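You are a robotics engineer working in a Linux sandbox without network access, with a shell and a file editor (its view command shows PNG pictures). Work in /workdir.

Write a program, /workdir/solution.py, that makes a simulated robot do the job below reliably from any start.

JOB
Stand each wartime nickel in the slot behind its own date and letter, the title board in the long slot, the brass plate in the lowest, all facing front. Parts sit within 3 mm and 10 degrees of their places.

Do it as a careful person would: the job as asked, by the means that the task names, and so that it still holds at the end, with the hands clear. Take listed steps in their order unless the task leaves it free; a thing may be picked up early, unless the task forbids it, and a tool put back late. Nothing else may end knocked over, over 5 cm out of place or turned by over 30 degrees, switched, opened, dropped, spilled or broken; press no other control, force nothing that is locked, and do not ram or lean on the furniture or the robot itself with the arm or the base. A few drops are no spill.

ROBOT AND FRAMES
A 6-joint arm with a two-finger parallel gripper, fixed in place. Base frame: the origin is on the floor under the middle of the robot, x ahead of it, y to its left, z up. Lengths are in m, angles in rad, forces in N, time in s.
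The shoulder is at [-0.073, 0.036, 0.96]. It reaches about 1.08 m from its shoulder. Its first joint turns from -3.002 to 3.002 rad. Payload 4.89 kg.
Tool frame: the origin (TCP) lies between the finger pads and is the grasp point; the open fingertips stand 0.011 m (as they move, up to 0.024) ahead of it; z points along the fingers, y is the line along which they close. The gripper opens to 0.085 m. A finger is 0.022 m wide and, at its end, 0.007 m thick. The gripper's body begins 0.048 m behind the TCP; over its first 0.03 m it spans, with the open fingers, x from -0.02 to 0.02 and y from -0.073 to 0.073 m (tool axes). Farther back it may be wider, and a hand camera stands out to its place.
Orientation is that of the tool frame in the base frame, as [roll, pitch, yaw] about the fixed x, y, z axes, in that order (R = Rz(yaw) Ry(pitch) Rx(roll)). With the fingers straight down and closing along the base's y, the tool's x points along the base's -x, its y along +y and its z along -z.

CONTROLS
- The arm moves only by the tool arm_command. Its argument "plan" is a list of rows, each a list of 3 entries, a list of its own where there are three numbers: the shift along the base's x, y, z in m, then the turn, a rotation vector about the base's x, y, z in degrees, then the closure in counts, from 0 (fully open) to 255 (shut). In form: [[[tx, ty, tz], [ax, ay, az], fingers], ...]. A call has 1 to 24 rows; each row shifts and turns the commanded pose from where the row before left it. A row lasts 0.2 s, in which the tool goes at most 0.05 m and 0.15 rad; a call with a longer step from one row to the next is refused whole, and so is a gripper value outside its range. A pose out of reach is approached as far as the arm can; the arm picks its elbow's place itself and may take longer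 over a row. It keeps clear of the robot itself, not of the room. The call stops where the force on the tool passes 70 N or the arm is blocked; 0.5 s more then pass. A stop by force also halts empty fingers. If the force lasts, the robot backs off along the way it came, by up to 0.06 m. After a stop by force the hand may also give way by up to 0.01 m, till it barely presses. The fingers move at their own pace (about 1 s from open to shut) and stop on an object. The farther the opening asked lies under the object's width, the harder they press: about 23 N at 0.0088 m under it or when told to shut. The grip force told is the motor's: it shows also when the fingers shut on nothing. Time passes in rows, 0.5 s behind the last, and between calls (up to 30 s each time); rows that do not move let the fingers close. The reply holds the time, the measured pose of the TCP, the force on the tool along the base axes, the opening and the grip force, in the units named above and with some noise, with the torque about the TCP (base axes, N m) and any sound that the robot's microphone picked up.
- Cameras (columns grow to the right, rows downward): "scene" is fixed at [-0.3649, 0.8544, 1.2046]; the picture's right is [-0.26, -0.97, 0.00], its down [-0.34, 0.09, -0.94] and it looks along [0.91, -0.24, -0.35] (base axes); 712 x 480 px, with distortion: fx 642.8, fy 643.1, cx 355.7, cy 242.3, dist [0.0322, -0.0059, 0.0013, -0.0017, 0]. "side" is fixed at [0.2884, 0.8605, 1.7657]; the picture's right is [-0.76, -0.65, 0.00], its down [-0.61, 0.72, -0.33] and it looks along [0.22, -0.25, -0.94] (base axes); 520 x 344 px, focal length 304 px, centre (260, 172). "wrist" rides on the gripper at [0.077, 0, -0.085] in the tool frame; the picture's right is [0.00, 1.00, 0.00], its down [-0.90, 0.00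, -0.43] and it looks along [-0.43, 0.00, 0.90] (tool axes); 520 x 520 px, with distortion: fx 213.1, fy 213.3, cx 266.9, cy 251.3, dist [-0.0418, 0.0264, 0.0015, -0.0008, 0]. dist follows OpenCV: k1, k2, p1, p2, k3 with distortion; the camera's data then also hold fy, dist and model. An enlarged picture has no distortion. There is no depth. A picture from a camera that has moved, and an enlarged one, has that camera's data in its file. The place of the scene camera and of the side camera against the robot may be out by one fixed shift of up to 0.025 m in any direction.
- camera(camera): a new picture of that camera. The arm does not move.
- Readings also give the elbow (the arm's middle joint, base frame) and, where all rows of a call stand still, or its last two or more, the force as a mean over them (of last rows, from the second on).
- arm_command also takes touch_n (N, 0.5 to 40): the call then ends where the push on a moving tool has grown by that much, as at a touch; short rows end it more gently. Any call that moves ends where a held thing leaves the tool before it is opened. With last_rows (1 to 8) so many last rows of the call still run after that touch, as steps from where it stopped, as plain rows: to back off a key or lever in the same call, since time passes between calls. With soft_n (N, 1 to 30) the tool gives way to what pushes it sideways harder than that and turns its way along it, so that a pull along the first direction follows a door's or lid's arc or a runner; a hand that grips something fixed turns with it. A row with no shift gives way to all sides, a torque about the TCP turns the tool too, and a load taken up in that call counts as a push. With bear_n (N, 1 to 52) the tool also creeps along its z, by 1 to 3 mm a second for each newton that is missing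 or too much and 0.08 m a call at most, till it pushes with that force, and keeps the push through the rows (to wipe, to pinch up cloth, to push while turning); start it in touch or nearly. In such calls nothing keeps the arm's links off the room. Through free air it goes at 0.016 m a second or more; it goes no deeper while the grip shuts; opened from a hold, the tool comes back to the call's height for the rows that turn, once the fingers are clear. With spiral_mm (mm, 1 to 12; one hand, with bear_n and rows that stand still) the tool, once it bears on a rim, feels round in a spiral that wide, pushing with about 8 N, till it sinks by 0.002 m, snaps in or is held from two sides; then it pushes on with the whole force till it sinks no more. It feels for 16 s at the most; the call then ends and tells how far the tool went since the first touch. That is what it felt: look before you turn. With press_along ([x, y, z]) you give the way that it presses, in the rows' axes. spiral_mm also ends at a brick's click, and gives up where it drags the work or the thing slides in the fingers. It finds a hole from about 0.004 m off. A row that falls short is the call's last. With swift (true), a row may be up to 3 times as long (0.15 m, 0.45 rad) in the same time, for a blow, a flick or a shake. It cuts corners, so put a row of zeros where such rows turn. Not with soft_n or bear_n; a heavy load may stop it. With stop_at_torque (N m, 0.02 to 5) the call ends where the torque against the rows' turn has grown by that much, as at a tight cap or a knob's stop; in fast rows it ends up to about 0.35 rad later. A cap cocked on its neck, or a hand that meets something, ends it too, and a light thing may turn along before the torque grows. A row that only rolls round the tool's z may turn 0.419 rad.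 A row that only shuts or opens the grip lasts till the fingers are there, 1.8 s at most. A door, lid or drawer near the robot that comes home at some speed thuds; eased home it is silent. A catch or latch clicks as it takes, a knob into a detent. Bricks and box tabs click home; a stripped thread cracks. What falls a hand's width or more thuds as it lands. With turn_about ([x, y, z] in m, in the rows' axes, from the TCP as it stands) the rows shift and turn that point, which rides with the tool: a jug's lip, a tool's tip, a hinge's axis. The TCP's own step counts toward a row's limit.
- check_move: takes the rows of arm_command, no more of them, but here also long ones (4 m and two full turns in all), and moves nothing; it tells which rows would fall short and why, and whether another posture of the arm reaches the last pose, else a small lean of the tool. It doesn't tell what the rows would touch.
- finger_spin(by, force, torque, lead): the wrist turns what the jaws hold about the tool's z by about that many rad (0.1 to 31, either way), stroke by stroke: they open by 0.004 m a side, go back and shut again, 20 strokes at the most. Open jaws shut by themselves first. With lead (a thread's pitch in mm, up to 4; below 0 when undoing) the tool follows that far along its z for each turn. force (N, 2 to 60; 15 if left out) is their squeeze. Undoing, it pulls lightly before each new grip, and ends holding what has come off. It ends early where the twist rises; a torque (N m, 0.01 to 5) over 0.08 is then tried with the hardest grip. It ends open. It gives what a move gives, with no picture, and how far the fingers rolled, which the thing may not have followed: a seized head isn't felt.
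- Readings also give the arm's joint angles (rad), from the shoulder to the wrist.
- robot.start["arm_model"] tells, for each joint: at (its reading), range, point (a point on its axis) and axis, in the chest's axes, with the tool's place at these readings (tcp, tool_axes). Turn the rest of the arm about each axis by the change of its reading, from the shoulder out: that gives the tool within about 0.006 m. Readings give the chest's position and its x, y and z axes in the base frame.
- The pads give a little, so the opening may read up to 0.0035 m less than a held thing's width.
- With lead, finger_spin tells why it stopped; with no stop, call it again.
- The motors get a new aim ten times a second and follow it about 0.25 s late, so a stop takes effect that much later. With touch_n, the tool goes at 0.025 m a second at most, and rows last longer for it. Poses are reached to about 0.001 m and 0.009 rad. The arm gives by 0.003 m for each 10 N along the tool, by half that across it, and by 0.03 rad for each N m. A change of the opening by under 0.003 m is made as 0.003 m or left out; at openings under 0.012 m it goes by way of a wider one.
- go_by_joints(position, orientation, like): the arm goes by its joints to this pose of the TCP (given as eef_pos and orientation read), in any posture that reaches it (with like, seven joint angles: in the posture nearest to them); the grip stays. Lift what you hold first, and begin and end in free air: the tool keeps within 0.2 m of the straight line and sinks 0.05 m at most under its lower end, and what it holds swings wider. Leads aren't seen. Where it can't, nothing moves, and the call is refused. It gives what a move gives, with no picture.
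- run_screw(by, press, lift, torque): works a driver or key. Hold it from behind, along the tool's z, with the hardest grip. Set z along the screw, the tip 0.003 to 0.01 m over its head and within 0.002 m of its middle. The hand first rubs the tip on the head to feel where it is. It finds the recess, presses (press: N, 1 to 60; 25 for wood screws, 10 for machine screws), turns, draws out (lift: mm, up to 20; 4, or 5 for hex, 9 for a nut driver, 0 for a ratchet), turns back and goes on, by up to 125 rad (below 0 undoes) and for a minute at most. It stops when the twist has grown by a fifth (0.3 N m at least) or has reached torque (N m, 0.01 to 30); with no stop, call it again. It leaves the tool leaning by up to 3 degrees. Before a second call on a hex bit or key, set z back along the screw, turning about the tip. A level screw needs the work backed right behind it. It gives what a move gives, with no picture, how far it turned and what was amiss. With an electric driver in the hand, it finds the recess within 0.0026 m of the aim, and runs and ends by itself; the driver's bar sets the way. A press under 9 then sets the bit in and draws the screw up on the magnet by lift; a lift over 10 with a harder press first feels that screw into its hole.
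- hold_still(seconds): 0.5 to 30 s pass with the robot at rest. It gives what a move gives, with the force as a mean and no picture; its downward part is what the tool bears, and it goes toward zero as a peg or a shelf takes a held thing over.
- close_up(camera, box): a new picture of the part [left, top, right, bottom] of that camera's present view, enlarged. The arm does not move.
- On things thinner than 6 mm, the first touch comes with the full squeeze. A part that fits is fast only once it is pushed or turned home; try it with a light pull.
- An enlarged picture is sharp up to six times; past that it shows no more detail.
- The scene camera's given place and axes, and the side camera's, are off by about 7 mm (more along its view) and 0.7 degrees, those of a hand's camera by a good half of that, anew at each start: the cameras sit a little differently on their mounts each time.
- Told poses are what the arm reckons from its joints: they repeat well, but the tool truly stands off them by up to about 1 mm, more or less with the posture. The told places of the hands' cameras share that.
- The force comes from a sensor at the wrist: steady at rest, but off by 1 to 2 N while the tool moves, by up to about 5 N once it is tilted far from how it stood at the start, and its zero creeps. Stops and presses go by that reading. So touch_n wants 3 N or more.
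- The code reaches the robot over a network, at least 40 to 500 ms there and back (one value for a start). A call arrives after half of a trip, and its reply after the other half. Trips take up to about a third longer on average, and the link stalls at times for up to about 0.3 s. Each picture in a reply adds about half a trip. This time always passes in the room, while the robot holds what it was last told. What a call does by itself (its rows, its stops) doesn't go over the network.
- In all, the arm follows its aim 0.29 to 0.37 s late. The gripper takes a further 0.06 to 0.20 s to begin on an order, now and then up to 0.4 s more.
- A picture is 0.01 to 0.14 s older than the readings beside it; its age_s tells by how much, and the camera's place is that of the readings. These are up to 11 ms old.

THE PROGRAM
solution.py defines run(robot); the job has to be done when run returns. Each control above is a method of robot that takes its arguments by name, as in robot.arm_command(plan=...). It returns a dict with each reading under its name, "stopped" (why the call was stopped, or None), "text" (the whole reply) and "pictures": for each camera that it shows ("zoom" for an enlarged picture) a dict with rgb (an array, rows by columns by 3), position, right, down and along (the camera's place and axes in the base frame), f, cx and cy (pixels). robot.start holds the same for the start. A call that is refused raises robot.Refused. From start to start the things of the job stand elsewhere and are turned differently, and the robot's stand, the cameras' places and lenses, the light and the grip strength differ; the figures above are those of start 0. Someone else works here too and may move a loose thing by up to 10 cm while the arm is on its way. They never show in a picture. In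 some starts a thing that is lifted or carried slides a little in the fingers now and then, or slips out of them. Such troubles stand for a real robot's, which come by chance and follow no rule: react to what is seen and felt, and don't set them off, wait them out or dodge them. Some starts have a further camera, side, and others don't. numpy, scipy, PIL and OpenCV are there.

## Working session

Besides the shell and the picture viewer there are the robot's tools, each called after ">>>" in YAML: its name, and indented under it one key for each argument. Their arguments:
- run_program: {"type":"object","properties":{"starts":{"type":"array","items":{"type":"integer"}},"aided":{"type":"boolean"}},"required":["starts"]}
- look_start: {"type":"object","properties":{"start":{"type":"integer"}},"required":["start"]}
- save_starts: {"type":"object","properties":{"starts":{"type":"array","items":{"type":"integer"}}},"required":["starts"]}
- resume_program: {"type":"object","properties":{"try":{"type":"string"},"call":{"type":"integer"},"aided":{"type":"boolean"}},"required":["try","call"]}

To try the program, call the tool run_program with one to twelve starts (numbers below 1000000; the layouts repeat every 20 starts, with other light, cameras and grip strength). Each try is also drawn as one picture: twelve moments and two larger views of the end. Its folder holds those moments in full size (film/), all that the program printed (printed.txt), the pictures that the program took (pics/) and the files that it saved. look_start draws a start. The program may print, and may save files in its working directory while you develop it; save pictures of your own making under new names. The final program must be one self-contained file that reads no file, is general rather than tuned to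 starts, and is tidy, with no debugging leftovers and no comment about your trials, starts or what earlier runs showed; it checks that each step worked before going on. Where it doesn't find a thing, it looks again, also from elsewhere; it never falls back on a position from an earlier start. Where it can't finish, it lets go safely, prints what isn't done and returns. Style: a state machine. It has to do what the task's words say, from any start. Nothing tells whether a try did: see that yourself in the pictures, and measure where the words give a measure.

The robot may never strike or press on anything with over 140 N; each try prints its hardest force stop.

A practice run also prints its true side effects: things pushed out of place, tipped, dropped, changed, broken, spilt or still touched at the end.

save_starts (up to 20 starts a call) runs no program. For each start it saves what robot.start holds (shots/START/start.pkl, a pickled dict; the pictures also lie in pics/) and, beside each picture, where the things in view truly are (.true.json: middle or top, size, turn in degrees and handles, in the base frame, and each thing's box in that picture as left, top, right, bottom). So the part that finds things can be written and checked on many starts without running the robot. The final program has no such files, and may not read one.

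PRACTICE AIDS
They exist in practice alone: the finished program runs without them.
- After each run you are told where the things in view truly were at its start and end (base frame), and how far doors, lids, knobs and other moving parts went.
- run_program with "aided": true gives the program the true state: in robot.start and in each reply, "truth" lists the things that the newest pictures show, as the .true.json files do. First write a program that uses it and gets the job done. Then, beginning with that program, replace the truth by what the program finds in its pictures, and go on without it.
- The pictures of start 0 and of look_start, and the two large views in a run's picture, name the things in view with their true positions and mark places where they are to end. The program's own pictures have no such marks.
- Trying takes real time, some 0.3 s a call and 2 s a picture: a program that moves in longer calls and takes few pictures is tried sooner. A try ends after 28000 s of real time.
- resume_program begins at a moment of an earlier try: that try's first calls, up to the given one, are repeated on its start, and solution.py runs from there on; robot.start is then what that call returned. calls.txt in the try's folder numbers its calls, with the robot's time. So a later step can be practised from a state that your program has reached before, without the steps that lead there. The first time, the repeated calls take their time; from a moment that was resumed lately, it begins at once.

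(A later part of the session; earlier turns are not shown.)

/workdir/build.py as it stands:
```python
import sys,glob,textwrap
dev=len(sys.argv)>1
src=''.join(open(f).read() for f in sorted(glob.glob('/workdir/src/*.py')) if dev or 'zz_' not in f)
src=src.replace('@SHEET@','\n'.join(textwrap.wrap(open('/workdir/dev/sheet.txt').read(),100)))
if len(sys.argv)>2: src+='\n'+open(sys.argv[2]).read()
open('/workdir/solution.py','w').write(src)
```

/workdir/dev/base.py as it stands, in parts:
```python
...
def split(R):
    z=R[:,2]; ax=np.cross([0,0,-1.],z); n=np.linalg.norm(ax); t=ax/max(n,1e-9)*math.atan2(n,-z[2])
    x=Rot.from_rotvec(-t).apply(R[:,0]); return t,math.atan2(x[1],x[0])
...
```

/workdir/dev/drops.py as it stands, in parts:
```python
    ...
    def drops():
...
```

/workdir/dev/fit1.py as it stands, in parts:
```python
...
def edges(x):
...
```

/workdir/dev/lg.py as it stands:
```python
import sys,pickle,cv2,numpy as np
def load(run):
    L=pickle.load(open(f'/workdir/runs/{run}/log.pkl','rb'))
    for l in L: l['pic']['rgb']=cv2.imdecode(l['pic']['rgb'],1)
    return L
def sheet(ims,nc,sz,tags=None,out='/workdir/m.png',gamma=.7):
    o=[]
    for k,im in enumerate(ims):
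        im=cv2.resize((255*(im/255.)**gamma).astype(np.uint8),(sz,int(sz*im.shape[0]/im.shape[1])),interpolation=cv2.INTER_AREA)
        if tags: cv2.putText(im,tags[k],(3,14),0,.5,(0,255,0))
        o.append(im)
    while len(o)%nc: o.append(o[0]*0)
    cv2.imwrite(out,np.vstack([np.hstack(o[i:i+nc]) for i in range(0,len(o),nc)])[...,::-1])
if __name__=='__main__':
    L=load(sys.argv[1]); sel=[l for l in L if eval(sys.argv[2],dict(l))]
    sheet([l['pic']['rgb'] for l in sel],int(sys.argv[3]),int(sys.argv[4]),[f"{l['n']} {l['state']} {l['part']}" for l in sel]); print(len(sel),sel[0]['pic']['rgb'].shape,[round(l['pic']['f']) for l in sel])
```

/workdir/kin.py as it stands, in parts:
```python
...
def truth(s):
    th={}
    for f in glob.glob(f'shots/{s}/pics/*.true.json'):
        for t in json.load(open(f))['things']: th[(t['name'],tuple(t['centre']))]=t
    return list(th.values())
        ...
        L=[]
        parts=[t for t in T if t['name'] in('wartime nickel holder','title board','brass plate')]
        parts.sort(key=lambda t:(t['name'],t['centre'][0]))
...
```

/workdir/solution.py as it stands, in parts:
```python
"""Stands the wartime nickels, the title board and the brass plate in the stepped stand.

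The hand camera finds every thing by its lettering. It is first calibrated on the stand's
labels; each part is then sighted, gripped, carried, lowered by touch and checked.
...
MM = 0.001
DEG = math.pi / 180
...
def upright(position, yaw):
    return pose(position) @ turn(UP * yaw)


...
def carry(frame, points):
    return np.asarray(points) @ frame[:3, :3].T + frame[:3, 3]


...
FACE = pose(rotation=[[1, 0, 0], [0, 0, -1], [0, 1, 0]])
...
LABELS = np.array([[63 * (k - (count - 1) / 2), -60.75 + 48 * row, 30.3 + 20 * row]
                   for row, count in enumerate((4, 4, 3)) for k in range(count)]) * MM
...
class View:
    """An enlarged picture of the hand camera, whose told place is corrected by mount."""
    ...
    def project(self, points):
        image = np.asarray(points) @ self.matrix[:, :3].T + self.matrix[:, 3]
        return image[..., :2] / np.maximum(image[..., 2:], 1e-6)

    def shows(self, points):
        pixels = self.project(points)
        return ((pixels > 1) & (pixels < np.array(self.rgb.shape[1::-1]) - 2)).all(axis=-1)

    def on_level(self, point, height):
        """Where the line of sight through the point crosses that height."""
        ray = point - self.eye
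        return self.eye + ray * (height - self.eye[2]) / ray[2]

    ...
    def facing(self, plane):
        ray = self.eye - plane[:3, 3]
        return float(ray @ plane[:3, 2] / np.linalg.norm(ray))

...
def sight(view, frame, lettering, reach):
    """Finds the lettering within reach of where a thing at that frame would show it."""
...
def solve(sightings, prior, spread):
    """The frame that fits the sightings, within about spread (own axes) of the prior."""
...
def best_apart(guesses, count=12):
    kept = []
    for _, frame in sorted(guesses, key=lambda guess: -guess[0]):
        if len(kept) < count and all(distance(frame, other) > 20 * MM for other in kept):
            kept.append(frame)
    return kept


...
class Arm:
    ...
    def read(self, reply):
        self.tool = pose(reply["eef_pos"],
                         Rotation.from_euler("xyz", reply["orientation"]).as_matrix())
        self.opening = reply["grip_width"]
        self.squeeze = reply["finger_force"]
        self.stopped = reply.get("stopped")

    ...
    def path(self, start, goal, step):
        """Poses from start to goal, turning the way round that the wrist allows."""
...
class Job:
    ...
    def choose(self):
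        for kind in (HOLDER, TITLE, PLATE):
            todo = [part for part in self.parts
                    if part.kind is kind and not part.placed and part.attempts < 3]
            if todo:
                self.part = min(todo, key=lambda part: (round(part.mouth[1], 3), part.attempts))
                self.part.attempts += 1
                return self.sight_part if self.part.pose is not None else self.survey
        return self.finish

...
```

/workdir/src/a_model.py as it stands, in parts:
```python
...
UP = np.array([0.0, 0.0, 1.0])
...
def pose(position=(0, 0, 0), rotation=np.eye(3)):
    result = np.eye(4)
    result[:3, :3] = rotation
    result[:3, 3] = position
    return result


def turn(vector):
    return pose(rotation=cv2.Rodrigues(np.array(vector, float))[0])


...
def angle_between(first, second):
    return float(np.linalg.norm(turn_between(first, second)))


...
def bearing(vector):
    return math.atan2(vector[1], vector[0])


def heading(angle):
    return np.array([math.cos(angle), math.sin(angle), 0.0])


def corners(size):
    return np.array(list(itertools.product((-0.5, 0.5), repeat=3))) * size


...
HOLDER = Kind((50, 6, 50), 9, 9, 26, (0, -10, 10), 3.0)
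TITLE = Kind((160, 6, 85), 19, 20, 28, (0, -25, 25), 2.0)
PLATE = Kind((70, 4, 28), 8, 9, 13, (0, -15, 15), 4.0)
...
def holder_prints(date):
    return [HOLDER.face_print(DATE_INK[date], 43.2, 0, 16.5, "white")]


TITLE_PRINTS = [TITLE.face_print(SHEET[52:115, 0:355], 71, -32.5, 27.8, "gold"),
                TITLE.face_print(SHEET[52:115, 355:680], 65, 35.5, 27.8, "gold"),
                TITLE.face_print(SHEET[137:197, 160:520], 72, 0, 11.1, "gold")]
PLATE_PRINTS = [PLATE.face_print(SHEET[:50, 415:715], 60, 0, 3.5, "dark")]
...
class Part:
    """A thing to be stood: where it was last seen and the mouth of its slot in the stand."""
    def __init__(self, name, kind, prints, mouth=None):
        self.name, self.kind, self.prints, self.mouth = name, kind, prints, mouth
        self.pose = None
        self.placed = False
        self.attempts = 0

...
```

View /workdir/m.png

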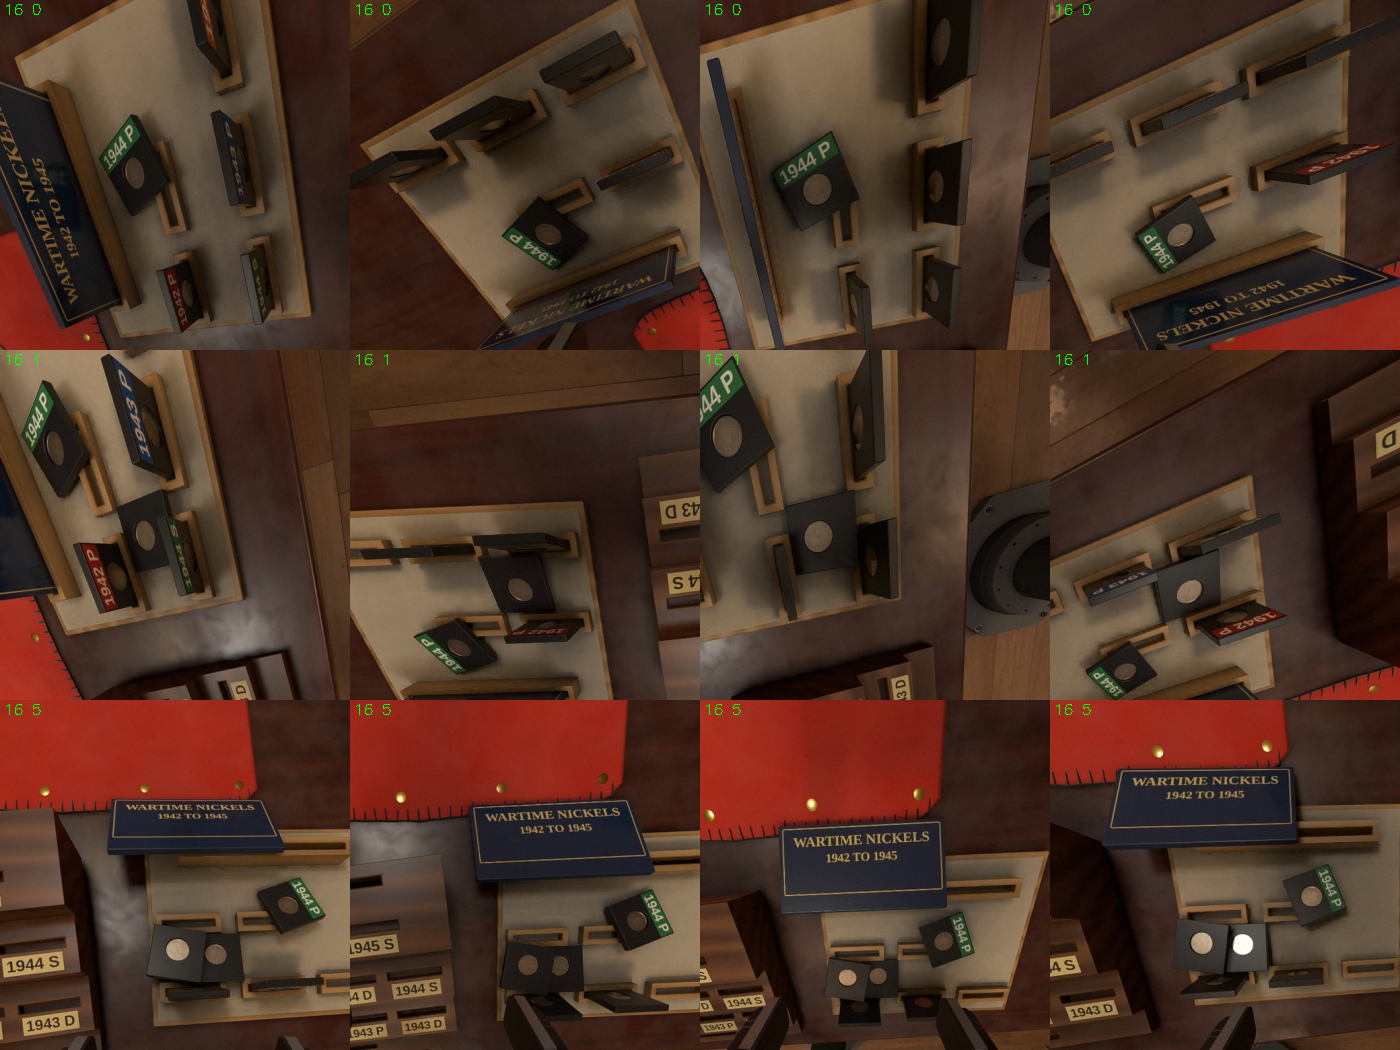

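View /workdir/m2.png

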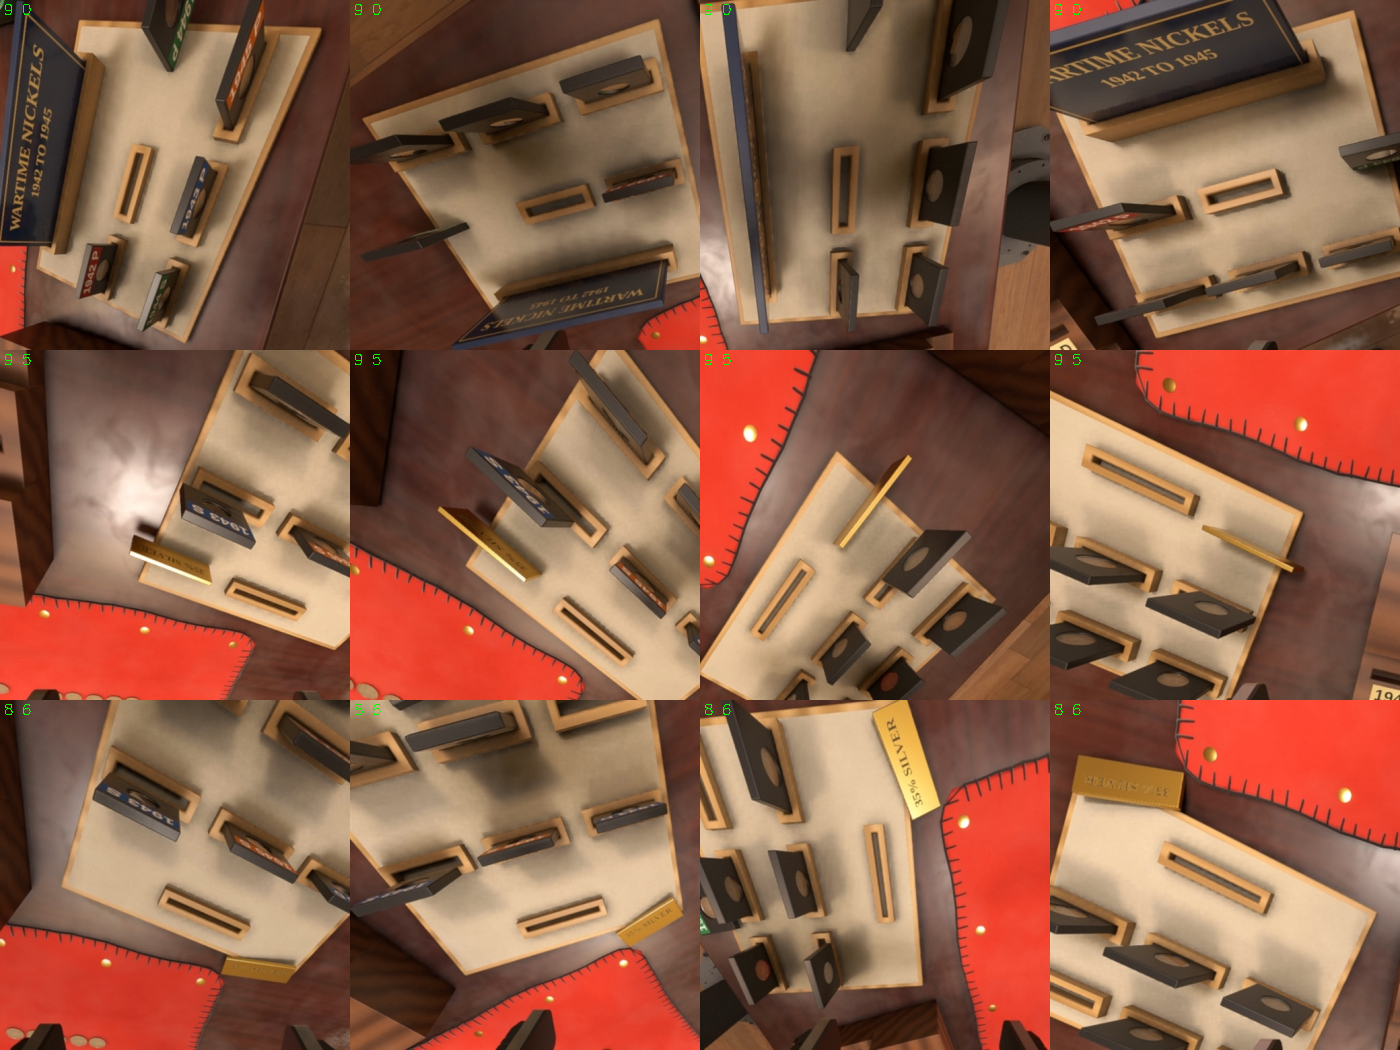

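```bash
cd /workdir
cat > dev/col.py <<'E'
import sys; sys.path[:0]=['/workdir','/workdir/dev']
from lg import *
from solution import *
np.set_printoptions(precision=2,suppress=True,linewidth=200)
def samp(v,P):
    P=P[v.shows(P)]; px=np.round(v.project(P)).astype(int); return v.rgb[px[:,1],px[:,0]]
def feat(c): l=np.log(c+4.); return np.c_[l[:,0]-l[:,1],l[:,1]-l[:,2],l.mean(1)]
rng=np.random.default_rng(0)
for run in ['011_start2','011_start8','011_start9','011_start11','011_start12','011_start16','010_start1','010_start5']:
    L=load(run); mount=L[-1]['mount']; S=L[-1]['stand']; out={}
    for l in L:
        v=View(l['pic'],mount)
        if l['state']=='calibrate':
            out.setdefault('label',[]).append(samp(v,carry(S,np.vstack([LABELS+[21.5*MM,6*MM,0],LABELS-[21.5*MM,6*MM,0]]))))
            out.setdefault('wood',[]).append(samp(v,carry(S,LABELS+[31*MM,0,0])))
            out.setdefault('table',[]).append(samp(v,carry(S,np.c_[rng.uniform(-.12,.12,20),np.full(20,-.125),np.zeros(20)])))
        if l['state'].startswith(('drop','stand','sight_part','verify')):
            for t in l['truth']:
                k={'wartime nickel holder':'holder','title board':'title','brass plate':'plate'}.get(t['name'])
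                if not k: continue
                F=upright(t['centre'],t['yaw']*DEG)
                if t['tilt']==0:
                    if v.facing(F@FACE)<.3: continue
                    P={'holder':[[-18,-3,3],[18,-3,3]],'title':[[-40,-3,-3],[40,-3,-3],[0,-3,-3]],'plate':[[-20,-2,11],[20,-2,11]]}[k]
                    out.setdefault(k,[]).append(samp(v,carry(F,np.array(P)*MM)))
                    if k=='holder' and t['centre'][2]<.794:
                        out.setdefault('rest',[]).append(samp(v,carry(F,np.array([[-15,-6.5,-16],[15,-6.5,-16]])*MM)))
                        out.setdefault('tray',[]).append(samp(v,carry(F,np.array([[-15,-20,-25],[15,-20,-25]])*MM)))
                elif t['tilt']>70 and k=='plate': out.setdefault('flatplate',[]).append(samp(v,np.array(t['centre'])+rng.normal(0,.003,(10,3))*[1,1,0]))
    w=np.median(feat(np.vstack(out['label'])),0); print(run,'label',w)
    print('   '+' '.join(f"{k}{np.median(feat(np.vstack(o))-w,0)}{np.diff(np.percentile(feat(np.vstack(o)),[15,85],axis=0),axis=0)[0]/2}"+('\n   ' if i%4==0 else '') for i,(k,o) in enumerate(out.items()) if k!='label').replace(' 0.',' .').replace('[0.','[.').replace('-0.','-.'))
E
python3 dev/col.py
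```

```text
011_start2 label [0.11 0.33 5.34]
   wood[ .3  -.03 -.71][.09 .09 .27] table[ .26 -.07 -1.  ][.11 .1  .32] holder[ .14  .   -1.77][.06 .07 .29] rest[ .29  .29 -1.41][.05 .12 .34]
    tray[ .08 -.07 -.61][.03 .05 .35] title[-.01 -.31 -1.47][.03 .05 .21] plate[ .29  .68 -.93][.02 .09 .11]
011_start8 label [0.11 0.31 5.33]
   wood[ .3  -.01 -.77][.09 .1  .25] table[ .25 -.14 -1.02][.1  .04 .3 ] holder[ .14  .01 -1.74][.03 .06 .22] rest[ .29  .29 -1.27][.04 .08 .33]
    tray[ .07 -.06 -.57][.03 .04 .19] title[-.   -.33 -1.44][.04 .05 .15] plate[ .31  .67 -.95][.02 .05 .06] flatplate[ .23  .52 -.61][.08 .17 .3 ]
   
011_start9 label [0.12 0.33 5.36]
   wood[ .31 -.01 -.77][.09 .1  .27] table[ .27 -.13 -1.09][.09 .04 .19] holder[ .15  .01 -1.82][.06 .07 .21] rest[ .29  .31 -1.38][.04 .07 .3 ]
    tray[ .08 -.07 -.62][.02 .04 .13] title[-.01 -.31 -1.46][.03 .06 .17] plate[ .3   .67 -.99][.03 .07 .11]
011_start11 label [0.09 0.29 5.31]
   wood[ .26 -.07 -.6 ][.12 .1  .26] table[ .32 -.11 -1.03][.31 .08 .22] holder[ .16  .02 -1.81][.05 .06 .23] rest[ .31  .3  -1.33][.04 .1  .32]
    tray[ .08 -.07 -.56][.02 .02 .15] title[ .03 -.28 -1.54][.04 .05 .13] plate[ .32  .67 -1.01][.01 .06 .05] flatplate[ .19  .5  -.38][.15 .31 .36]
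   
011_start12 label [0.05 0.16 5.42]
   wood[ .34  .11 -.66][.08 .09 .24] table[ .3 -.  -.8][.09 .04 .28] holder[ .2   .11 -1.64][.06 .06 .25] rest[ .33  .35 -1.16][.05 .1  .32]
    tray[ .14  .08 -.55][.03 .04 .25] title[ .03 -.23 -1.33][.04 .04 .13] plate[ .29  .71 -.78][.05 .18 .17]
011_start16 label [0.18 0.42 4.93]
   wood[ .22 -.08 -.85][.09 .1  .24] table[ .17 -.2  -.99][.1  .05 .22] holder[ .09 -.04 -1.87][.06 .12 .3 ] rest[ .23  .25 -1.4 ][.05 .13 .46]
    tray[ .   -.13 -.56][.03 .06 .19] title[-.13 -.42 -1.42][.1  .04 .18] plate[ .22  .72 -1.09][.03 .1  .11] flatplate[ .21  .58 -.78][.09 .16 .39]
   
010_start1 label [0.05 0.23 5.44]
   wood[ .34  .02 -.72][.1  .09 .32] table[ .31 -.09 -1.  ][.06 .03 .21] holder[ .24  .21 -2.07][.06 .13 .23] rest[ .38  .45 -1.64][.02 .08 .2 ]
    tray[ .11 -.02 -.5 ][.02 .04 .18] title[ .07 -.26 -1.73][.08 .14 .48] plate[ .38  .75 -.93][.12 .29 .47]
010_start5 label [0.2  0.32 4.91]
numpy/_core/fromnumeric.py:3860: RuntimeWarning: Mean of empty slice.
  return _methods._mean(a, axis=axis, dtype=dtype,
numpy/_core/_methods.py:136: RuntimeWarning: invalid value encountered in divide
  ret = um.true_divide(
Traceback (most recent call last):
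  File "/workdir/dev/col.py", line 31, in <module>
    print('   '+' '.join(f"{k}{np.median(feat(np.vstack(o))-w,0)}{np.diff(np.percentile(feat(np.vstack(o)),[15,85],axis=0),axis=0)[0]/2}"+('\n   ' if i%4==0 else '') for i,(k,o) in enumerate(out.items()) if k!='label').replace(' 0.',' .').replace('[0.','[.').replace('-0.','-.'))
                ~~~~~~~~^^^^^^^^^^^^^^^^^^^^^^^^^^^^^^^^^^^^^^^^^^^^^^^^^^^^^^^^^^^^^^^^^^^^^^^^^^^^^^^^^^^^^^^^^^^^^^^^^^^^^^^^^^^^^^^^^^^^^^^^^^^^^^^^^^^^^^^^^^^^^^^^^^^^^^^^^^^^^^^^^^^^^^^^^^^^^^^^^^^^^^^^^^^^^^^^^^
  File "/workdir/dev/col.py", line 31, in <genexpr>
    print('   '+' '.join(f"{k}{np.median(feat(np.vstack(o))-w,0)}{np.diff(np.percentile(feat(np.vstack(o)),[15,85],axis=0),axis=0)[0]/2}"+('\n   ' if i%4==0 else '') for i,(k,o) in enumerate(out.items()) if k!='label').replace(' 0.',' .').replace('[0.','[.').replace('-0.','-.'))
                                                                          ~~~~~~~~~~~~~^^^^^^^^^^^^^^^^^^^^^^^^^^^^^^^^^^^
IndexError: index -1 is out of bounds for axis 0 with size 0
```

```bash
cd /workdir && cat > dev/col2.py <<'E'
import sys; sys.path[:0]=['/workdir','/workdir/dev']
from lg import *
from solution import *
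def feat(rgb): l=np.log(cv2.GaussianBlur(rgb,(0,0),.8)+4.); return np.dstack([l[...,0]-l[...,1],l[...,1]-l[...,2],l.mean(2)])
def own(L,mount,name,P):
    o=[]
    for l in L:
        if l['state']=='stand '+name:
            v=View(l['pic'],mount); f=feat(v.rgb)
            for t in l['truth']:
                if t['name']==name and t['tilt']==0:
                    Q=carry(upright(t['centre'],t['yaw']*DEG),np.array(P)*MM); px=np.round(v.project(Q[v.shows(Q)])).astype(int); o+=list(f[px[:,1],px[:,0]])
    return np.median(o,0)
def coins(v,f):
    g=np.clip((f[...,2]-2)*70,0,255).astype(np.uint8); out=[]
    m=cv2.MSER_create(4,80,5000,.5); 
    for r in m.detectRegions(g)[0]:
        h=cv2.convexHull(r)
        if len(h)<6: continue
        e=cv2.fitEllipse(h); a=math.pi*(e[1][0]+1)*(e[1][1]+1)/4
        if abs(len(r)/a-1)<.08 and e[1][0]>.25*e[1][1]: out.append(e)
    return out
if __name__=='__main__':
  ims=[]
  for s,k,j in ((16,1,0),(16,4,1),(8,2,2),(12,2,0),(16,5,1),(9,5,0),(11,6,1),(8,6,1),(16,6,0)):
    L=load(f'011_start{s}'); mount=L[-1]['mount']; l=[l for l in L if l['state'].startswith('drop')][4*k+j]; name=l['state'][5:]
    v=View(l['pic'],mount); f=feat(v.rgb); im=l['pic']['rgb'].copy()
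    if 'holder' in name:
        d=f-own(L,mount,name,[[-18,-3,3],[18,-3,3]]); p=np.minimum((.65-d[...,2])/.35,(.12-d[...,0])/.08)
        for e in coins(v,f): cv2.ellipse(im,e,(0,255,0),1)
    elif 'title' in name: d=f-own(L,mount,name,[[-40,-3,-3],[40,-3,-3]]); p=(.17-d[...,0]-d[...,1])/.1
    else: d=f-own(L,mount,name,[[-20,-2,11],[20,-2,11]]); p=np.minimum((d[...,1]-d[...,0]+.22)/.1,(d[...,2]+.7)/.3)
    ims+=[im,np.dstack([(np.clip(p,-1,1)*127+127).astype(np.uint8)]*3)]
  sheet(ims,6,250,gamma=1)
E
python3 build.py && python3 dev/col2.py
```

```text
(no output)
```

View /workdir/m.png

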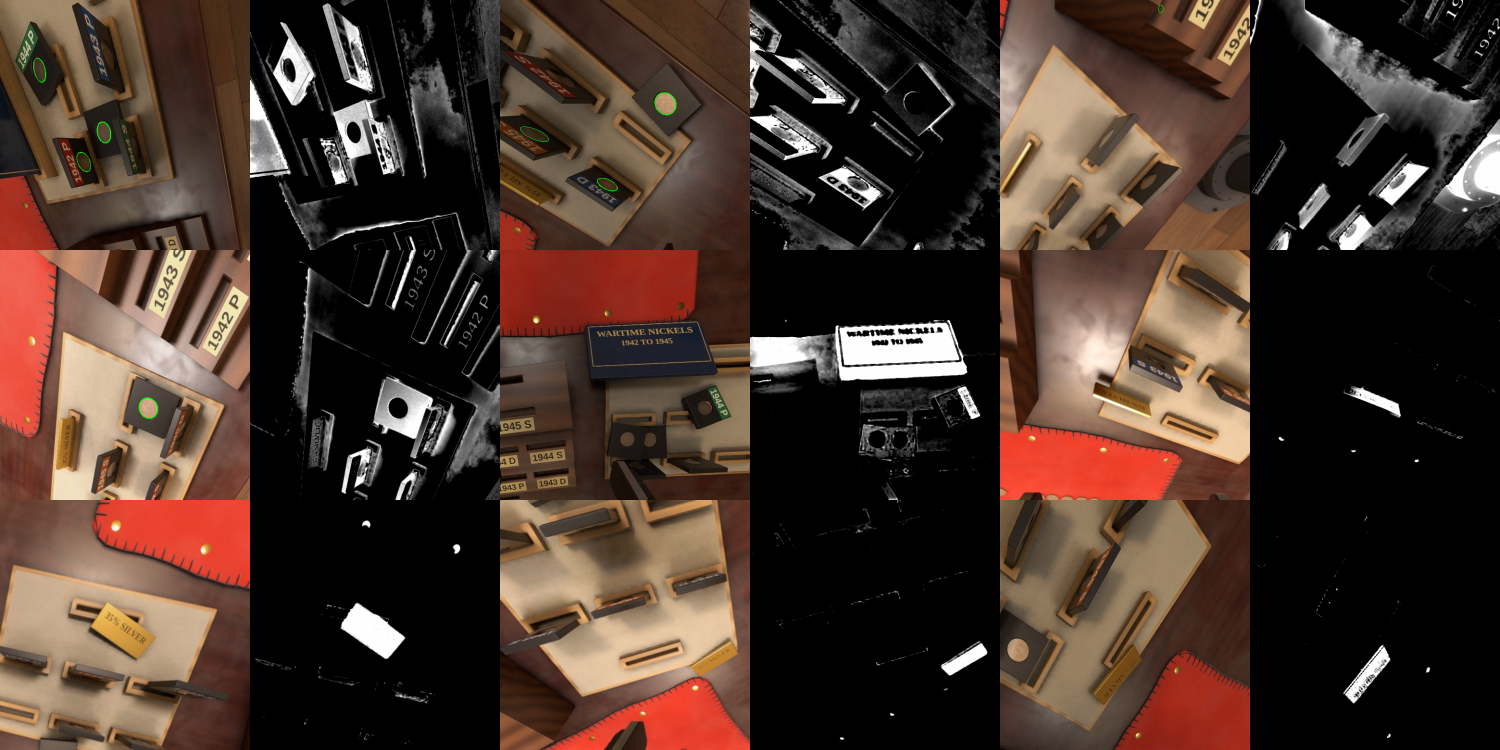

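```bash
cd /workdir && cat > src/b_vision2.py <<'E'

# ---------------------------------------------------------------- seeing a part that has fallen

COIN_RADIUS = 10.6 * MM
COIN_HEIGHT = -2 * MM


def shades(rgb):
    """Redness, yellowness and brightness of each pixel, all as logarithms."""
    logs = np.log(cv2.GaussianBlur(rgb, (0, 0), 0.8) + 4)
    return np.dstack([logs[..., 0] - logs[..., 1], logs[..., 1] - logs[..., 2], logs.mean(axis=2)])


def shade_of(view, frame, kind):
    """The shade of a part's front."""
    plane = frame @ pose([0, -kind.size[1] / 2, kind.size[2] / 5]) @ FACE
    spots = np.mgrid[-0.4:0.4:9j, -0.25:0.25:5j, 0:1].reshape(3, -1).T * kind.size[[0, 2, 1]]
    return np.median(sample(shades(view.rgb), view.project(carry(plane, spots))[None])[0], axis=0)


def sample(image, pixels):
    return cv2.remap(image, np.ascontiguousarray(pixels, np.float32), None, cv2.INTER_LINEAR)


class Wireframe:
    """Short strokes along a part's edges and coin rims, each with the two faces that meet there."""

    def __init__(self, kind):
        strokes = []
        for a, b, c in ((0, 1, 2), (2, 1, 0)):
            for first, second, step in itertools.product((-1, 1), (-1, 1), np.arange(-3.5, 4) / 8):
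                along, side, face = np.eye(3)[a], first * np.eye(3)[c], second * np.eye(3)[b]
                middle = (along * step + (side + face) / 2) * kind.size
                strokes.append((middle, along, face, side, kind.size[a] / 8))
        for sign, angle in itertools.product((-1, 1), np.arange(12) * 30 * DEG):
            if kind is HOLDER:
                face, spoke = sign * np.eye(3)[1], np.array([math.cos(angle), 0, math.sin(angle)])
                middle = face * kind.size / 2 + UP * COIN_HEIGHT + COIN_RADIUS * spoke
                strokes.append((middle, np.cross(face, spoke), face, 0 * face, 10 * MM))
        middles, alongs, self.faces, self.sides, self.weights = map(np.array, zip(*strokes))
        self.middles, self.on_coin = middles, ~self.sides.any(axis=1)
        self.points = np.vstack([middles, middles + alongs * MM]).astype(np.float32)
        inner = np.mgrid[-0.4:0.4:6j, 0:1, -0.4:0.4:4j].reshape(3, -1).T * kind.size
        self.inner = inner.astype(np.float32)

    def strengths(self, eyes):
        """How much each stroke counts, for eyes given in the part's frame."""
        face = eyes @ self.faces.T - (self.middles * self.faces).sum(axis=1)
        side = eyes @ self.sides.T - (self.middles * self.sides).sum(axis=1)
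        edge = np.array([0, 1, 0.3])[(face > 0).astype(int) + (side > 0)]
        coin = np.clip(2.5 * face / np.linalg.norm(eyes, axis=1, keepdims=True), 0, 1)
        return np.where(self.on_coin, coin, edge) * self.weights


class Evidence:
    """What one view shows of a part: edges, its colour and coins. Known things are left out."""

    def __init__(self, view, part, known):
        self.view = view
        self.free = np.ones(view.rgb.shape[:2], np.float32)
        for frame, size in known:
            outline = view.project(carry(frame, corners(size + 2 * MM)))
            if np.abs(outline).max() < 5000:
                cv2.fillConvexPoly(self.free, cv2.convexHull(outline.astype(np.int32)), 0)
        self.shades = shades(view.rgb)
        across, down = (cv2.Sobel(self.shades * np.float32([2, 2, 1]), -1, *order, scale=1 / 8)
                        for order in ((1, 0), (0, 1)))
        xx, yy, xy = ((a * b).sum(axis=2) for a, b in ((across, across), (down, down), (across, down)))
        size = np.sqrt(xx + yy) + 1e-6
        slant = np.dstack([yy - xx, -2 * xy]) * (self.free / (size * (size + 0.035)))[..., None]
        self.edges = [cv2.GaussianBlur(slant, (0, 0), blur) * gain
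                      for blur, gain in ((5, 3), (2.5, 1.7), (0.6, 1))]
        self.colour = None
        if part.kind is not HOLDER:
            red, yellow, light = np.moveaxis(self.shades - part.shade.astype(np.float32), 2, 0)
            if part.kind is TITLE:
                match = np.minimum((0.17 - red - yellow) / 0.1, (1.0 - light) / 0.3)
            else:
                match = np.minimum((yellow - red + 0.22) / 0.1, (light + 0.7) / 0.3)
            self.colour = cv2.GaussianBlur(np.clip(match, -1, 1) * self.free, (0, 0), 4)

    def coins(self):
        """Frames of holders that would show the coins in this view, each in both its slants."""
        grey = np.clip((self.shades[..., 2] - 2) * 70, 0, 255).astype(np.uint8)
        found = []
        for region in cv2.MSER_create(3, 60, 6000, 0.5).detectRegions(grey)[0]:
            hull = cv2.convexHull(region)
            spread = np.cov(region.T) + np.eye(2) / 12
            area = 4 * math.pi * math.sqrt(max(np.linalg.det(spread), 0))
            if (len(hull) < 8 or len(region) < 0.985 * area
                    or self.free[region[:, 1], region[:, 0]].mean() < 0.7):
                continue
            rays = np.c_[region, np.ones(len(region))] @ np.linalg.inv(self.view.matrix[:, :3]).T
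            rays /= np.linalg.norm(rays, axis=1, keepdims=True)
            (_, minor, major), axes = np.linalg.eigh(np.cov(rays.T))
            ray, ratio = rays.mean(axis=0), math.sqrt(minor / major)
            centre = self.view.eye + ray * COIN_RADIUS / (2 * math.sqrt(major))
            if ratio > 0.18 and all(np.linalg.norm(centre - c) > 8 * MM for c, _ in found):
                found += [(centre, ratio * ray + sign * math.sqrt(1 - ratio ** 2) * axes[:, 1])
                          for sign in (-1, 1)]
        return [facing_frame(centre + normal * HOLDER.size[1] / 2, normal) for centre, normal in found]

    def pixels(self, frames, points):
        matrices = (self.view.matrix @ frames).astype(np.float32)
        image = points @ matrices[:, :, :3].transpose(0, 2, 1) + matrices[:, None, :, 3]
        return image[..., :2] / np.maximum(image[..., 2:], 1e-3)

    def agreement(self, frames, wireframe, level):
        """For each frame, how well the part there explains the view, and how much of it shows."""
        middles, ends = np.split(self.pixels(frames, wireframe.points), 2, axis=1)
        across, down = np.moveaxis(ends - middles, 2, 0)
        slant = sample(self.edges[level], middles)
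        along = ((slant[..., 0] * (across ** 2 - down ** 2) + slant[..., 1] * 2 * across * down)
                 / (across ** 2 + down ** 2 + 0.05))
        eyes = np.einsum("nij,ni->nj", frames[:, :3, :3], self.view.eye - frames[:, :3, 3])
        strengths = wireframe.strengths(eyes)
        score = (np.maximum(along, -0.1) * strengths).sum(axis=1)
        if self.colour is not None:
            inside = sample(self.colour, self.pixels(frames, wireframe.inner)).mean(axis=1)
            around = sample(self.colour, self.pixels(frames, 1.6 * wireframe.inner[[0, 1, 2, 3, 4, 7, 8, 11, 12, 15, 16, 19, 20, 21, 22, 23]]))
            open_to_view = np.abs(eyes[:, 1]) / np.linalg.norm(eyes, axis=1) + 0.15
            score += ((inside - np.maximum(around, 0).mean(axis=1)) * open_to_view
                      * strengths.sum(axis=1) * (1.0, 0.5, 0.2)[level])
        return score, strengths.sum(axis=1)


def facing_frame(position, back):
    """A frame at the position whose y runs along back."""
    across = np.cross(back, UP + [0.01, 0.02, 0])
    across /= np.linalg.norm(across)
    return pose(position, np.column_stack([across, back / np.linalg.norm(back),
                                           np.cross(across, back) / np.linalg.norm(back)]))


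def outline_guesses(evidence, kind, near):
    """Many rough frames for the part, from the coins or from the patches of its colour."""
    if kind is HOLDER:
        coins = [frame for seen in evidence for frame in seen.coins()
                 if -0.035 < frame[2, 3] - near[2] < 0.12]
        return [[frame @ turn([0, spin * DEG, 0]) @ pose(-UP * COIN_HEIGHT)
                 for spin in range(0, 360, 10)] for frame in coins]
    cells = near + np.mgrid[-0.16:0.16:65j, -0.16:0.16:65j, -0.02:0.1:25j].reshape(3, 65, -1).T
    votes = sum(sample(cv2.GaussianBlur(np.maximum(seen.colour, 0), (0, 0), kind.size[2] * 400),
                       seen.view.project(cells)) ** 0.5 for seen in evidence).ravel()
    best = np.argsort(-votes)[:3000:10]
    centres = best_apart([(votes[k], pose(cells.reshape(-1, 3)[k])) for k in best], 3)
    backs = [math.sin(slope) * heading(yaw) + math.cos(slope) * UP
             for slope in np.arange(1, 92, 15) * DEG
             for yaw in np.linspace(0, math.tau, 1 + int(24 * math.sin(slope)), endpoint=False)]
    spins = np.array([turn([0, spin * DEG, 0]) for spin in range(0, 180, 12)])
    return [list(facing_frame(centre[:3, 3], back) @ spins) for centre in centres for back in backs]


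def fit_outline(evidence, kind, groups):
    """The frame whose outline best agrees with the views, and its score; from groups of guesses."""
    wireframe, chance = Wireframe(kind), np.random.default_rng(0)

    def scores(frames, level):
        sums = sum(np.array(seen.agreement(frames.reshape(-1, 4, 4), wireframe, level))
                   for seen in evidence)
        return (sums[0] / sums[1]).reshape(frames.shape[:-2])

    def changed(frames, changes):
        steps = np.tile(np.eye(4), (*changes.shape[:-1], 1, 1))
        steps[..., :3, 3] = changes[..., :3]
        steps[..., :3, :3] = Rotation.from_rotvec(
            changes[..., 3:].reshape(-1, 3)).as_matrix().reshape(*changes.shape[:-1], 3, 3)
        return frames @ steps

    frames = np.array([group[k] for group in groups
                       for k in np.argsort(-scores(np.array(group), 0))[:3]])
    size = np.r_[[1, 1, 1], 2.5 / kind.size[[2, 0, 0]]] * (2 if kind is TITLE else 1)
    for level, count, spread in ((0, 24, 4 * MM), (1, 12, 2 * MM), (2, 4, 1 * MM), (2, 4, 0.4 * MM)):
        frames = frames[np.argsort(-scores(frames, level))[:count]]
        if spread == 1 * MM and kind is HOLDER:
            frames = np.vstack([frames @ turn([0, spin * DEG, 0]) for spin in (0, 90, 180, 270)])
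        for shrink in np.geomspace(1, 0.35, 7):
            changes = chance.normal(size=(len(frames), 40, 6)) * size * spread * shrink
            order = np.argsort(-scores(changed(frames[:, None], changes), level), axis=1)
            frames = changed(frames, np.take_along_axis(changes, order[:, :4, None], 1).mean(axis=1))
    final = scores(frames, 2)
    return frames[final.argmax()], float(final.max())


def orient(views, part, frame, before):
    """Tells front from back and top from bottom, by the lettering or else by the turn before."""
    spins = (0, 90, 180, 270) if part.kind is HOLDER else (0, 180)
    same = [frame @ turn([0, spin * DEG, 0]) @ turn(UP * flip * DEG)
            for spin in spins for flip in (0, 180)]
    seen = [[s for view in views for p in part.prints for s in [sight(view, option, p, 3 * MM)] if s]
            for option in same]
    best = int(np.argmax([sum(s.score for s in sightings) for sightings in seen]))
    if seen[best]:
        return solve(seen[best], same[best], np.r_[[0.3 * MM] * 3, [0.5 * DEG] * 3]), seen[best]
    hidden = [option for option in (same[:2] if part.kind is HOLDER else same)]
    return min(hidden, key=lambda option: 3 * max(view.facing(option @ FACE) for view in views)
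               + angle_between(option, before)), []

E
python3 - <<'E'
s=open('/workdir/src/a_model.py').read()
s=s.replace("        self.pose = None\n","        self.pose = None\n        self.shade = None\n")
open('/workdir/src/a_model.py','w').write(s)
E
cat > dev/t2.py <<'E'
import sys,time; sys.path[:0]=['/workdir','/workdir/dev']
from lg import *
from solution import *
np.set_printoptions(precision=1,suppress=True,linewidth=200)
KIND={'wartime nickel holder':HOLDER,'title board':TITLE,'brass plate':PLATE}
def draw(im,v,F,kind,col):
    c=v.project(carry(F,corners(kind.size)))
    for i in range(8):
        for j in (1,2,4):
            if not i&j: cv2.line(im,tuple(np.round(c[i]).astype(int)),tuple(np.round(c[i+j]).astype(int)),col,1)
    cv2.circle(im,tuple(np.round(v.project(carry(F,[-kind.size[0]*.4,-.003,kind.size[2]*.4]))).astype(int)),5,col,-1)
def cases(s):
    L=load(f'011_start{s}'); mount=L[-1]['mount']; done=[]
    for i,l in enumerate(L):
        if l['state'].startswith('drop') and L[i-1]['state'].startswith('stand'):
            name=l['state'][5:]; kind=KIND[name]; views=[View(m['pic'],mount) for m in L[i:i+4]]
            before=L[i-1]; vb=View(before['pic'],mount)
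            c=[t for t in before['truth'] if t['name']==name]; t0=min(c,key=lambda t:np.linalg.norm(vb.project(np.array(t['centre']))-260))
            F0=upright(t0['centre'],t0['yaw']*DEG)
            near=np.mean([v.on_level(v.eye+np.linalg.inv(v.matrix[:,:3])@[260,260,1],.78) for v in views],0)
            T={tuple(t['centre']):t for m in L[i:i+4] for t in m['truth'] if t['name'] in KIND}
            prev=[np.array(t['centre']) for m in L[:i] for t in m['truth'] if t['name']==name and np.linalg.norm(np.array(t['centre'])-t0['centre'])>.004]
            c=[t for t in T.values() if t['name']==name]
            c=[t for t in c if not any(np.linalg.norm(p-t['centre'])<.005 for p in prev)] if kind is HOLDER else c
            tr=min(c,key=lambda t:np.linalg.norm(t['centre']-near)) if c else None
            known=[(upright(t['centre'],t['yaw']*DEG),KIND[t['name']].size) for t in T.values() if t is not tr and t['tilt']<3 and (tr is None or np.linalg.norm(np.array(t['centre'])-tr['centre'])>.004)]+[d for d in done]
            part=Part(name,kind,holder_prints(None) if kind is HOLDER else TITLE_PRINTS if kind is TITLE else PLATE_PRINTS)
            part.shade=shade_of(vb,F0,kind)
            yield views,part,known,near,tr,F0,done
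if __name__=='__main__':
  ims=[];tags=[]
  for s in eval(sys.argv[1]):
    for k,(views,part,known,near,tr,F0,done) in enumerate(cases(s)):
        t=time.time(); ev=[Evidence(v,part,known) for v in views]; G=outline_guesses(ev,part.kind,near); t1=time.time()
        if not G: print(s,k,part.name[:6],'no guesses',tr and tr['centre']); continue
        F,sc=fit_outline(ev,part.kind,G); F,seen=orient(views,part,F,F0)
        e=(F[:3,3]-tr['centre'])*1000 if tr else None
        print(s,k,part.name[:6],f"g{len(G)} sc{sc:.2f} t{t1-t:.1f}+{time.time()-t1:.1f} seen{len(seen)} err",e,f"tilt {math.degrees(math.acos(F[2,2])):.0f}/{tr and tr['tilt']} yaw {bearing(F[:,0])/DEG:.0f}/{tr and tr['yaw']} up {-F[2,1]:.1f}")
        if tr and np.linalg.norm(e)<4 and tr['tilt']>=3: done.append((F,part.kind.size))
        v=max(views,key=lambda v:abs(v.facing(F@FACE))); im=v.rgb.astype(np.uint8).copy(); draw(im,v,F,part.kind,(0,255,0)); ims.append(im); tags.append(f"{s} {k} {sc:.2f}")
  sheet(ims,7,215,tags,out=sys.argv[2],gamma=.8)
E
python3 build.py && (OMP_NUM_THREADS=1 python3 dev/t2.py "(2,8,9)" m.png > o1.txt 2>&1 & OMP_NUM_THREADS=1 python3 dev/t2.py "(11,12,16)" m2.png > o2.txt 2>&1; wait); cat o1.txt o2.txt
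```

```text
2 0 wartim g10 sc0.65 t0.5+0.7 seen2 err [-0.5  0.5 -0.4] tilt 179/180 yaw 144/143.0 up 0.0
2 1 wartim g10 sc0.64 t0.6+0.6 seen2 err [-0.6  0.1  0. ] tilt 0/0 yaw -36/-37.0 up 0.0
2 2 wartim no guesses [0.413, 0.808, 0.802]
2 3 wartim g20 sc0.73 t0.5+0.7 seen0 err [ 0.2  0.6 -1.2] tilt 70/73 yaw -37/-37.0 up -0.9
2 4 wartim no guesses [-0.897, 0.419, 0.003]
2 5 title  g324 sc0.42 t0.7+1.1 seen0 err [-26.8  73.1 -63.2] tilt 79/0 yaw -131/-37.0 up -1.0
2 6 brass  g324 sc0.76 t0.7+0.9 seen2 err [ 0.3  0.2 -0.3] tilt 1/0 yaw -47/-47.0 up -0.0
8 0 wartim g14 sc0.60 t0.5+0.7 seen2 err [ 0.8 -0.6 -0.4] tilt 180/180 yaw 130/130.0 up 0.0
8 1 wartim g10 sc0.62 t0.5+0.7 seen2 err [1.  0.1 0.3] tilt 0/0 yaw -48/-48.0 up 0.0
8 2 wartim no guesses [0.412, 0.717, 0.802]
8 3 wartim g28 sc0.72 t0.5+0.7 seen0 err [ 1.4  0.2 -0.7] tilt 81/83 yaw -48/-47.0 up -1.0
8 4 wartim g22 sc0.64 t0.5+0.7 seen1 err [ 0.1 -0.2  0. ] tilt 101/102 yaw 130/131.0 up 1.0
8 5 title  g324 sc0.67 t0.7+1.1 seen6 err [ 1.1 -0.4 -1.1] tilt 0/0 yaw -47/-46.0 up -0.0
8 6 brass  g324 sc0.94 t0.7+0.9 seen2 err [0.8 0.2 0.5] tilt 74/74 yaw 144/144.0 up 1.0
9 0 wartim no guesses [0.734, 0.211, 0.793]
9 1 wartim g14 sc0.63 t0.6+0.7 seen4 err [-0.5  1.2  0.8] tilt 77/79 yaw -57/-57.0 up 1.0
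9 2 wartim g6 sc0.65 t0.4+0.6 seen2 err [-1.9  0.7  1.5] tilt 0/0 yaw -55/-55.0 up 0.0
9 3 wartim g26 sc0.72 t0.5+0.7 seen0 err [-0.1  1.3  0.2] tilt 98/99 yaw -66/-66.0 up -1.0
9 4 title  g324 sc0.88 t0.7+1.1 seen0 err [-0.4  2.4 -0.1] tilt 45/46 yaw -67/-67.0 up -0.7
9 5 brass  g324 sc0.77 t0.6+1.0 seen0 err [-1.2  1.6  0.6] tilt 1/0 yaw -55/-56.0 up -0.0
11 0 wartim g11 sc0.63 t0.5+0.7 seen1 err [ 1.2 -0.   0.2] tilt 72/72 yaw -45/-47.0 up -0.0
11 1 wartim g16 sc0.67 t0.6+0.6 seen0 err [ 0.9  1.1 -0.2] tilt 28/28 yaw -47/-47.0 up -0.5
11 2 wartim no guesses [0.363, 0.779, 0.802]
11 3 wartim g24 sc0.64 t0.5+0.7 seen0 err [ 1.1  1.1 -0.5] tilt 104/106 yaw -44/-45.0 up -1.0
11 4 wartim g26 sc0.71 t0.5+0.7 seen0 err [ 1.   0.3 -0.2] tilt 79/79 yaw 147/147.0 up -1.0
11 5 title  g324 sc0.59 t0.7+1.1 seen2 err [ 3.5  2.9 -0.9] tilt 6/0 yaw -47/-47.0 up -0.1
11 6 brass  g324 sc0.91 t0.6+1.0 seen2 err [1.3 0.9 0.4] tilt 73/76 yaw -61/-61.0 up 0.9
12 0 wartim no guesses [0.717, 0.403, 0.793]
12 1 wartim g18 sc0.64 t0.5+0.7 seen2 err [-0.6 -0.7 -0.6] tilt 1/0 yaw -37/-37.0 up 0.0
12 2 wartim g16 sc0.68 t0.6+0.7 seen0 err [ 0.7  0.4 -2.2] tilt 98/103 yaw -44/-44.0 up -1.0
12 3 wartim g22 sc0.69 t0.4+0.7 seen0 err [-0.3 -0.2 -1.7] tilt 98/101 yaw -48/-49.0 up -1.0
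12 4 title  g324 sc0.70 t0.7+1.1 seen5 err [-0.7 -0.2 -2.1] tilt 8/8 yaw -37/-37.0 up 0.0
12 5 brass  g324 sc0.77 t0.6+0.9 seen2 err [-0.5 -0.8 -0.7] tilt 1/0 yaw -51/-51.0 up 0.0
16 0 wartim g18 sc0.61 t0.5+0.7 seen4 err [-0.3 -0.6  0. ] tilt 91/94 yaw -119/-119.0 up 1.0
16 1 wartim g20 sc0.64 t0.6+0.7 seen0 err [ 0.4 -0.  -0.1] tilt 77/78 yaw -49/-49.0 up -1.0
16 2 wartim g14 sc0.63 t0.5+0.7 seen0 err [ 0.8  0.6 -0.4] tilt 102/101 yaw -51/-53.0 up -1.0
16 3 wartim g18 sc0.48 t0.6+0.7 seen0 err [ 0.6 -1.  -0.3] tilt 82/83 yaw -58/-59.0 up -1.0
16 4 wartim g16 sc0.68 t0.5+0.6 seen0 err [ 0.1 -0.5 -0.3] tilt 96/101 yaw -59/-60.0 up -1.0
16 5 title  g324 sc0.87 t0.7+1.1 seen12 err [-1.9 -1.   1.2] tilt 116/116 yaw -47/-47.0 up 0.9
16 6 brass  g324 sc0.93 t0.6+0.9 seen4 err [0.  0.2 0.2] tilt 113/112 yaw -59/-60.0 up 0.9
```

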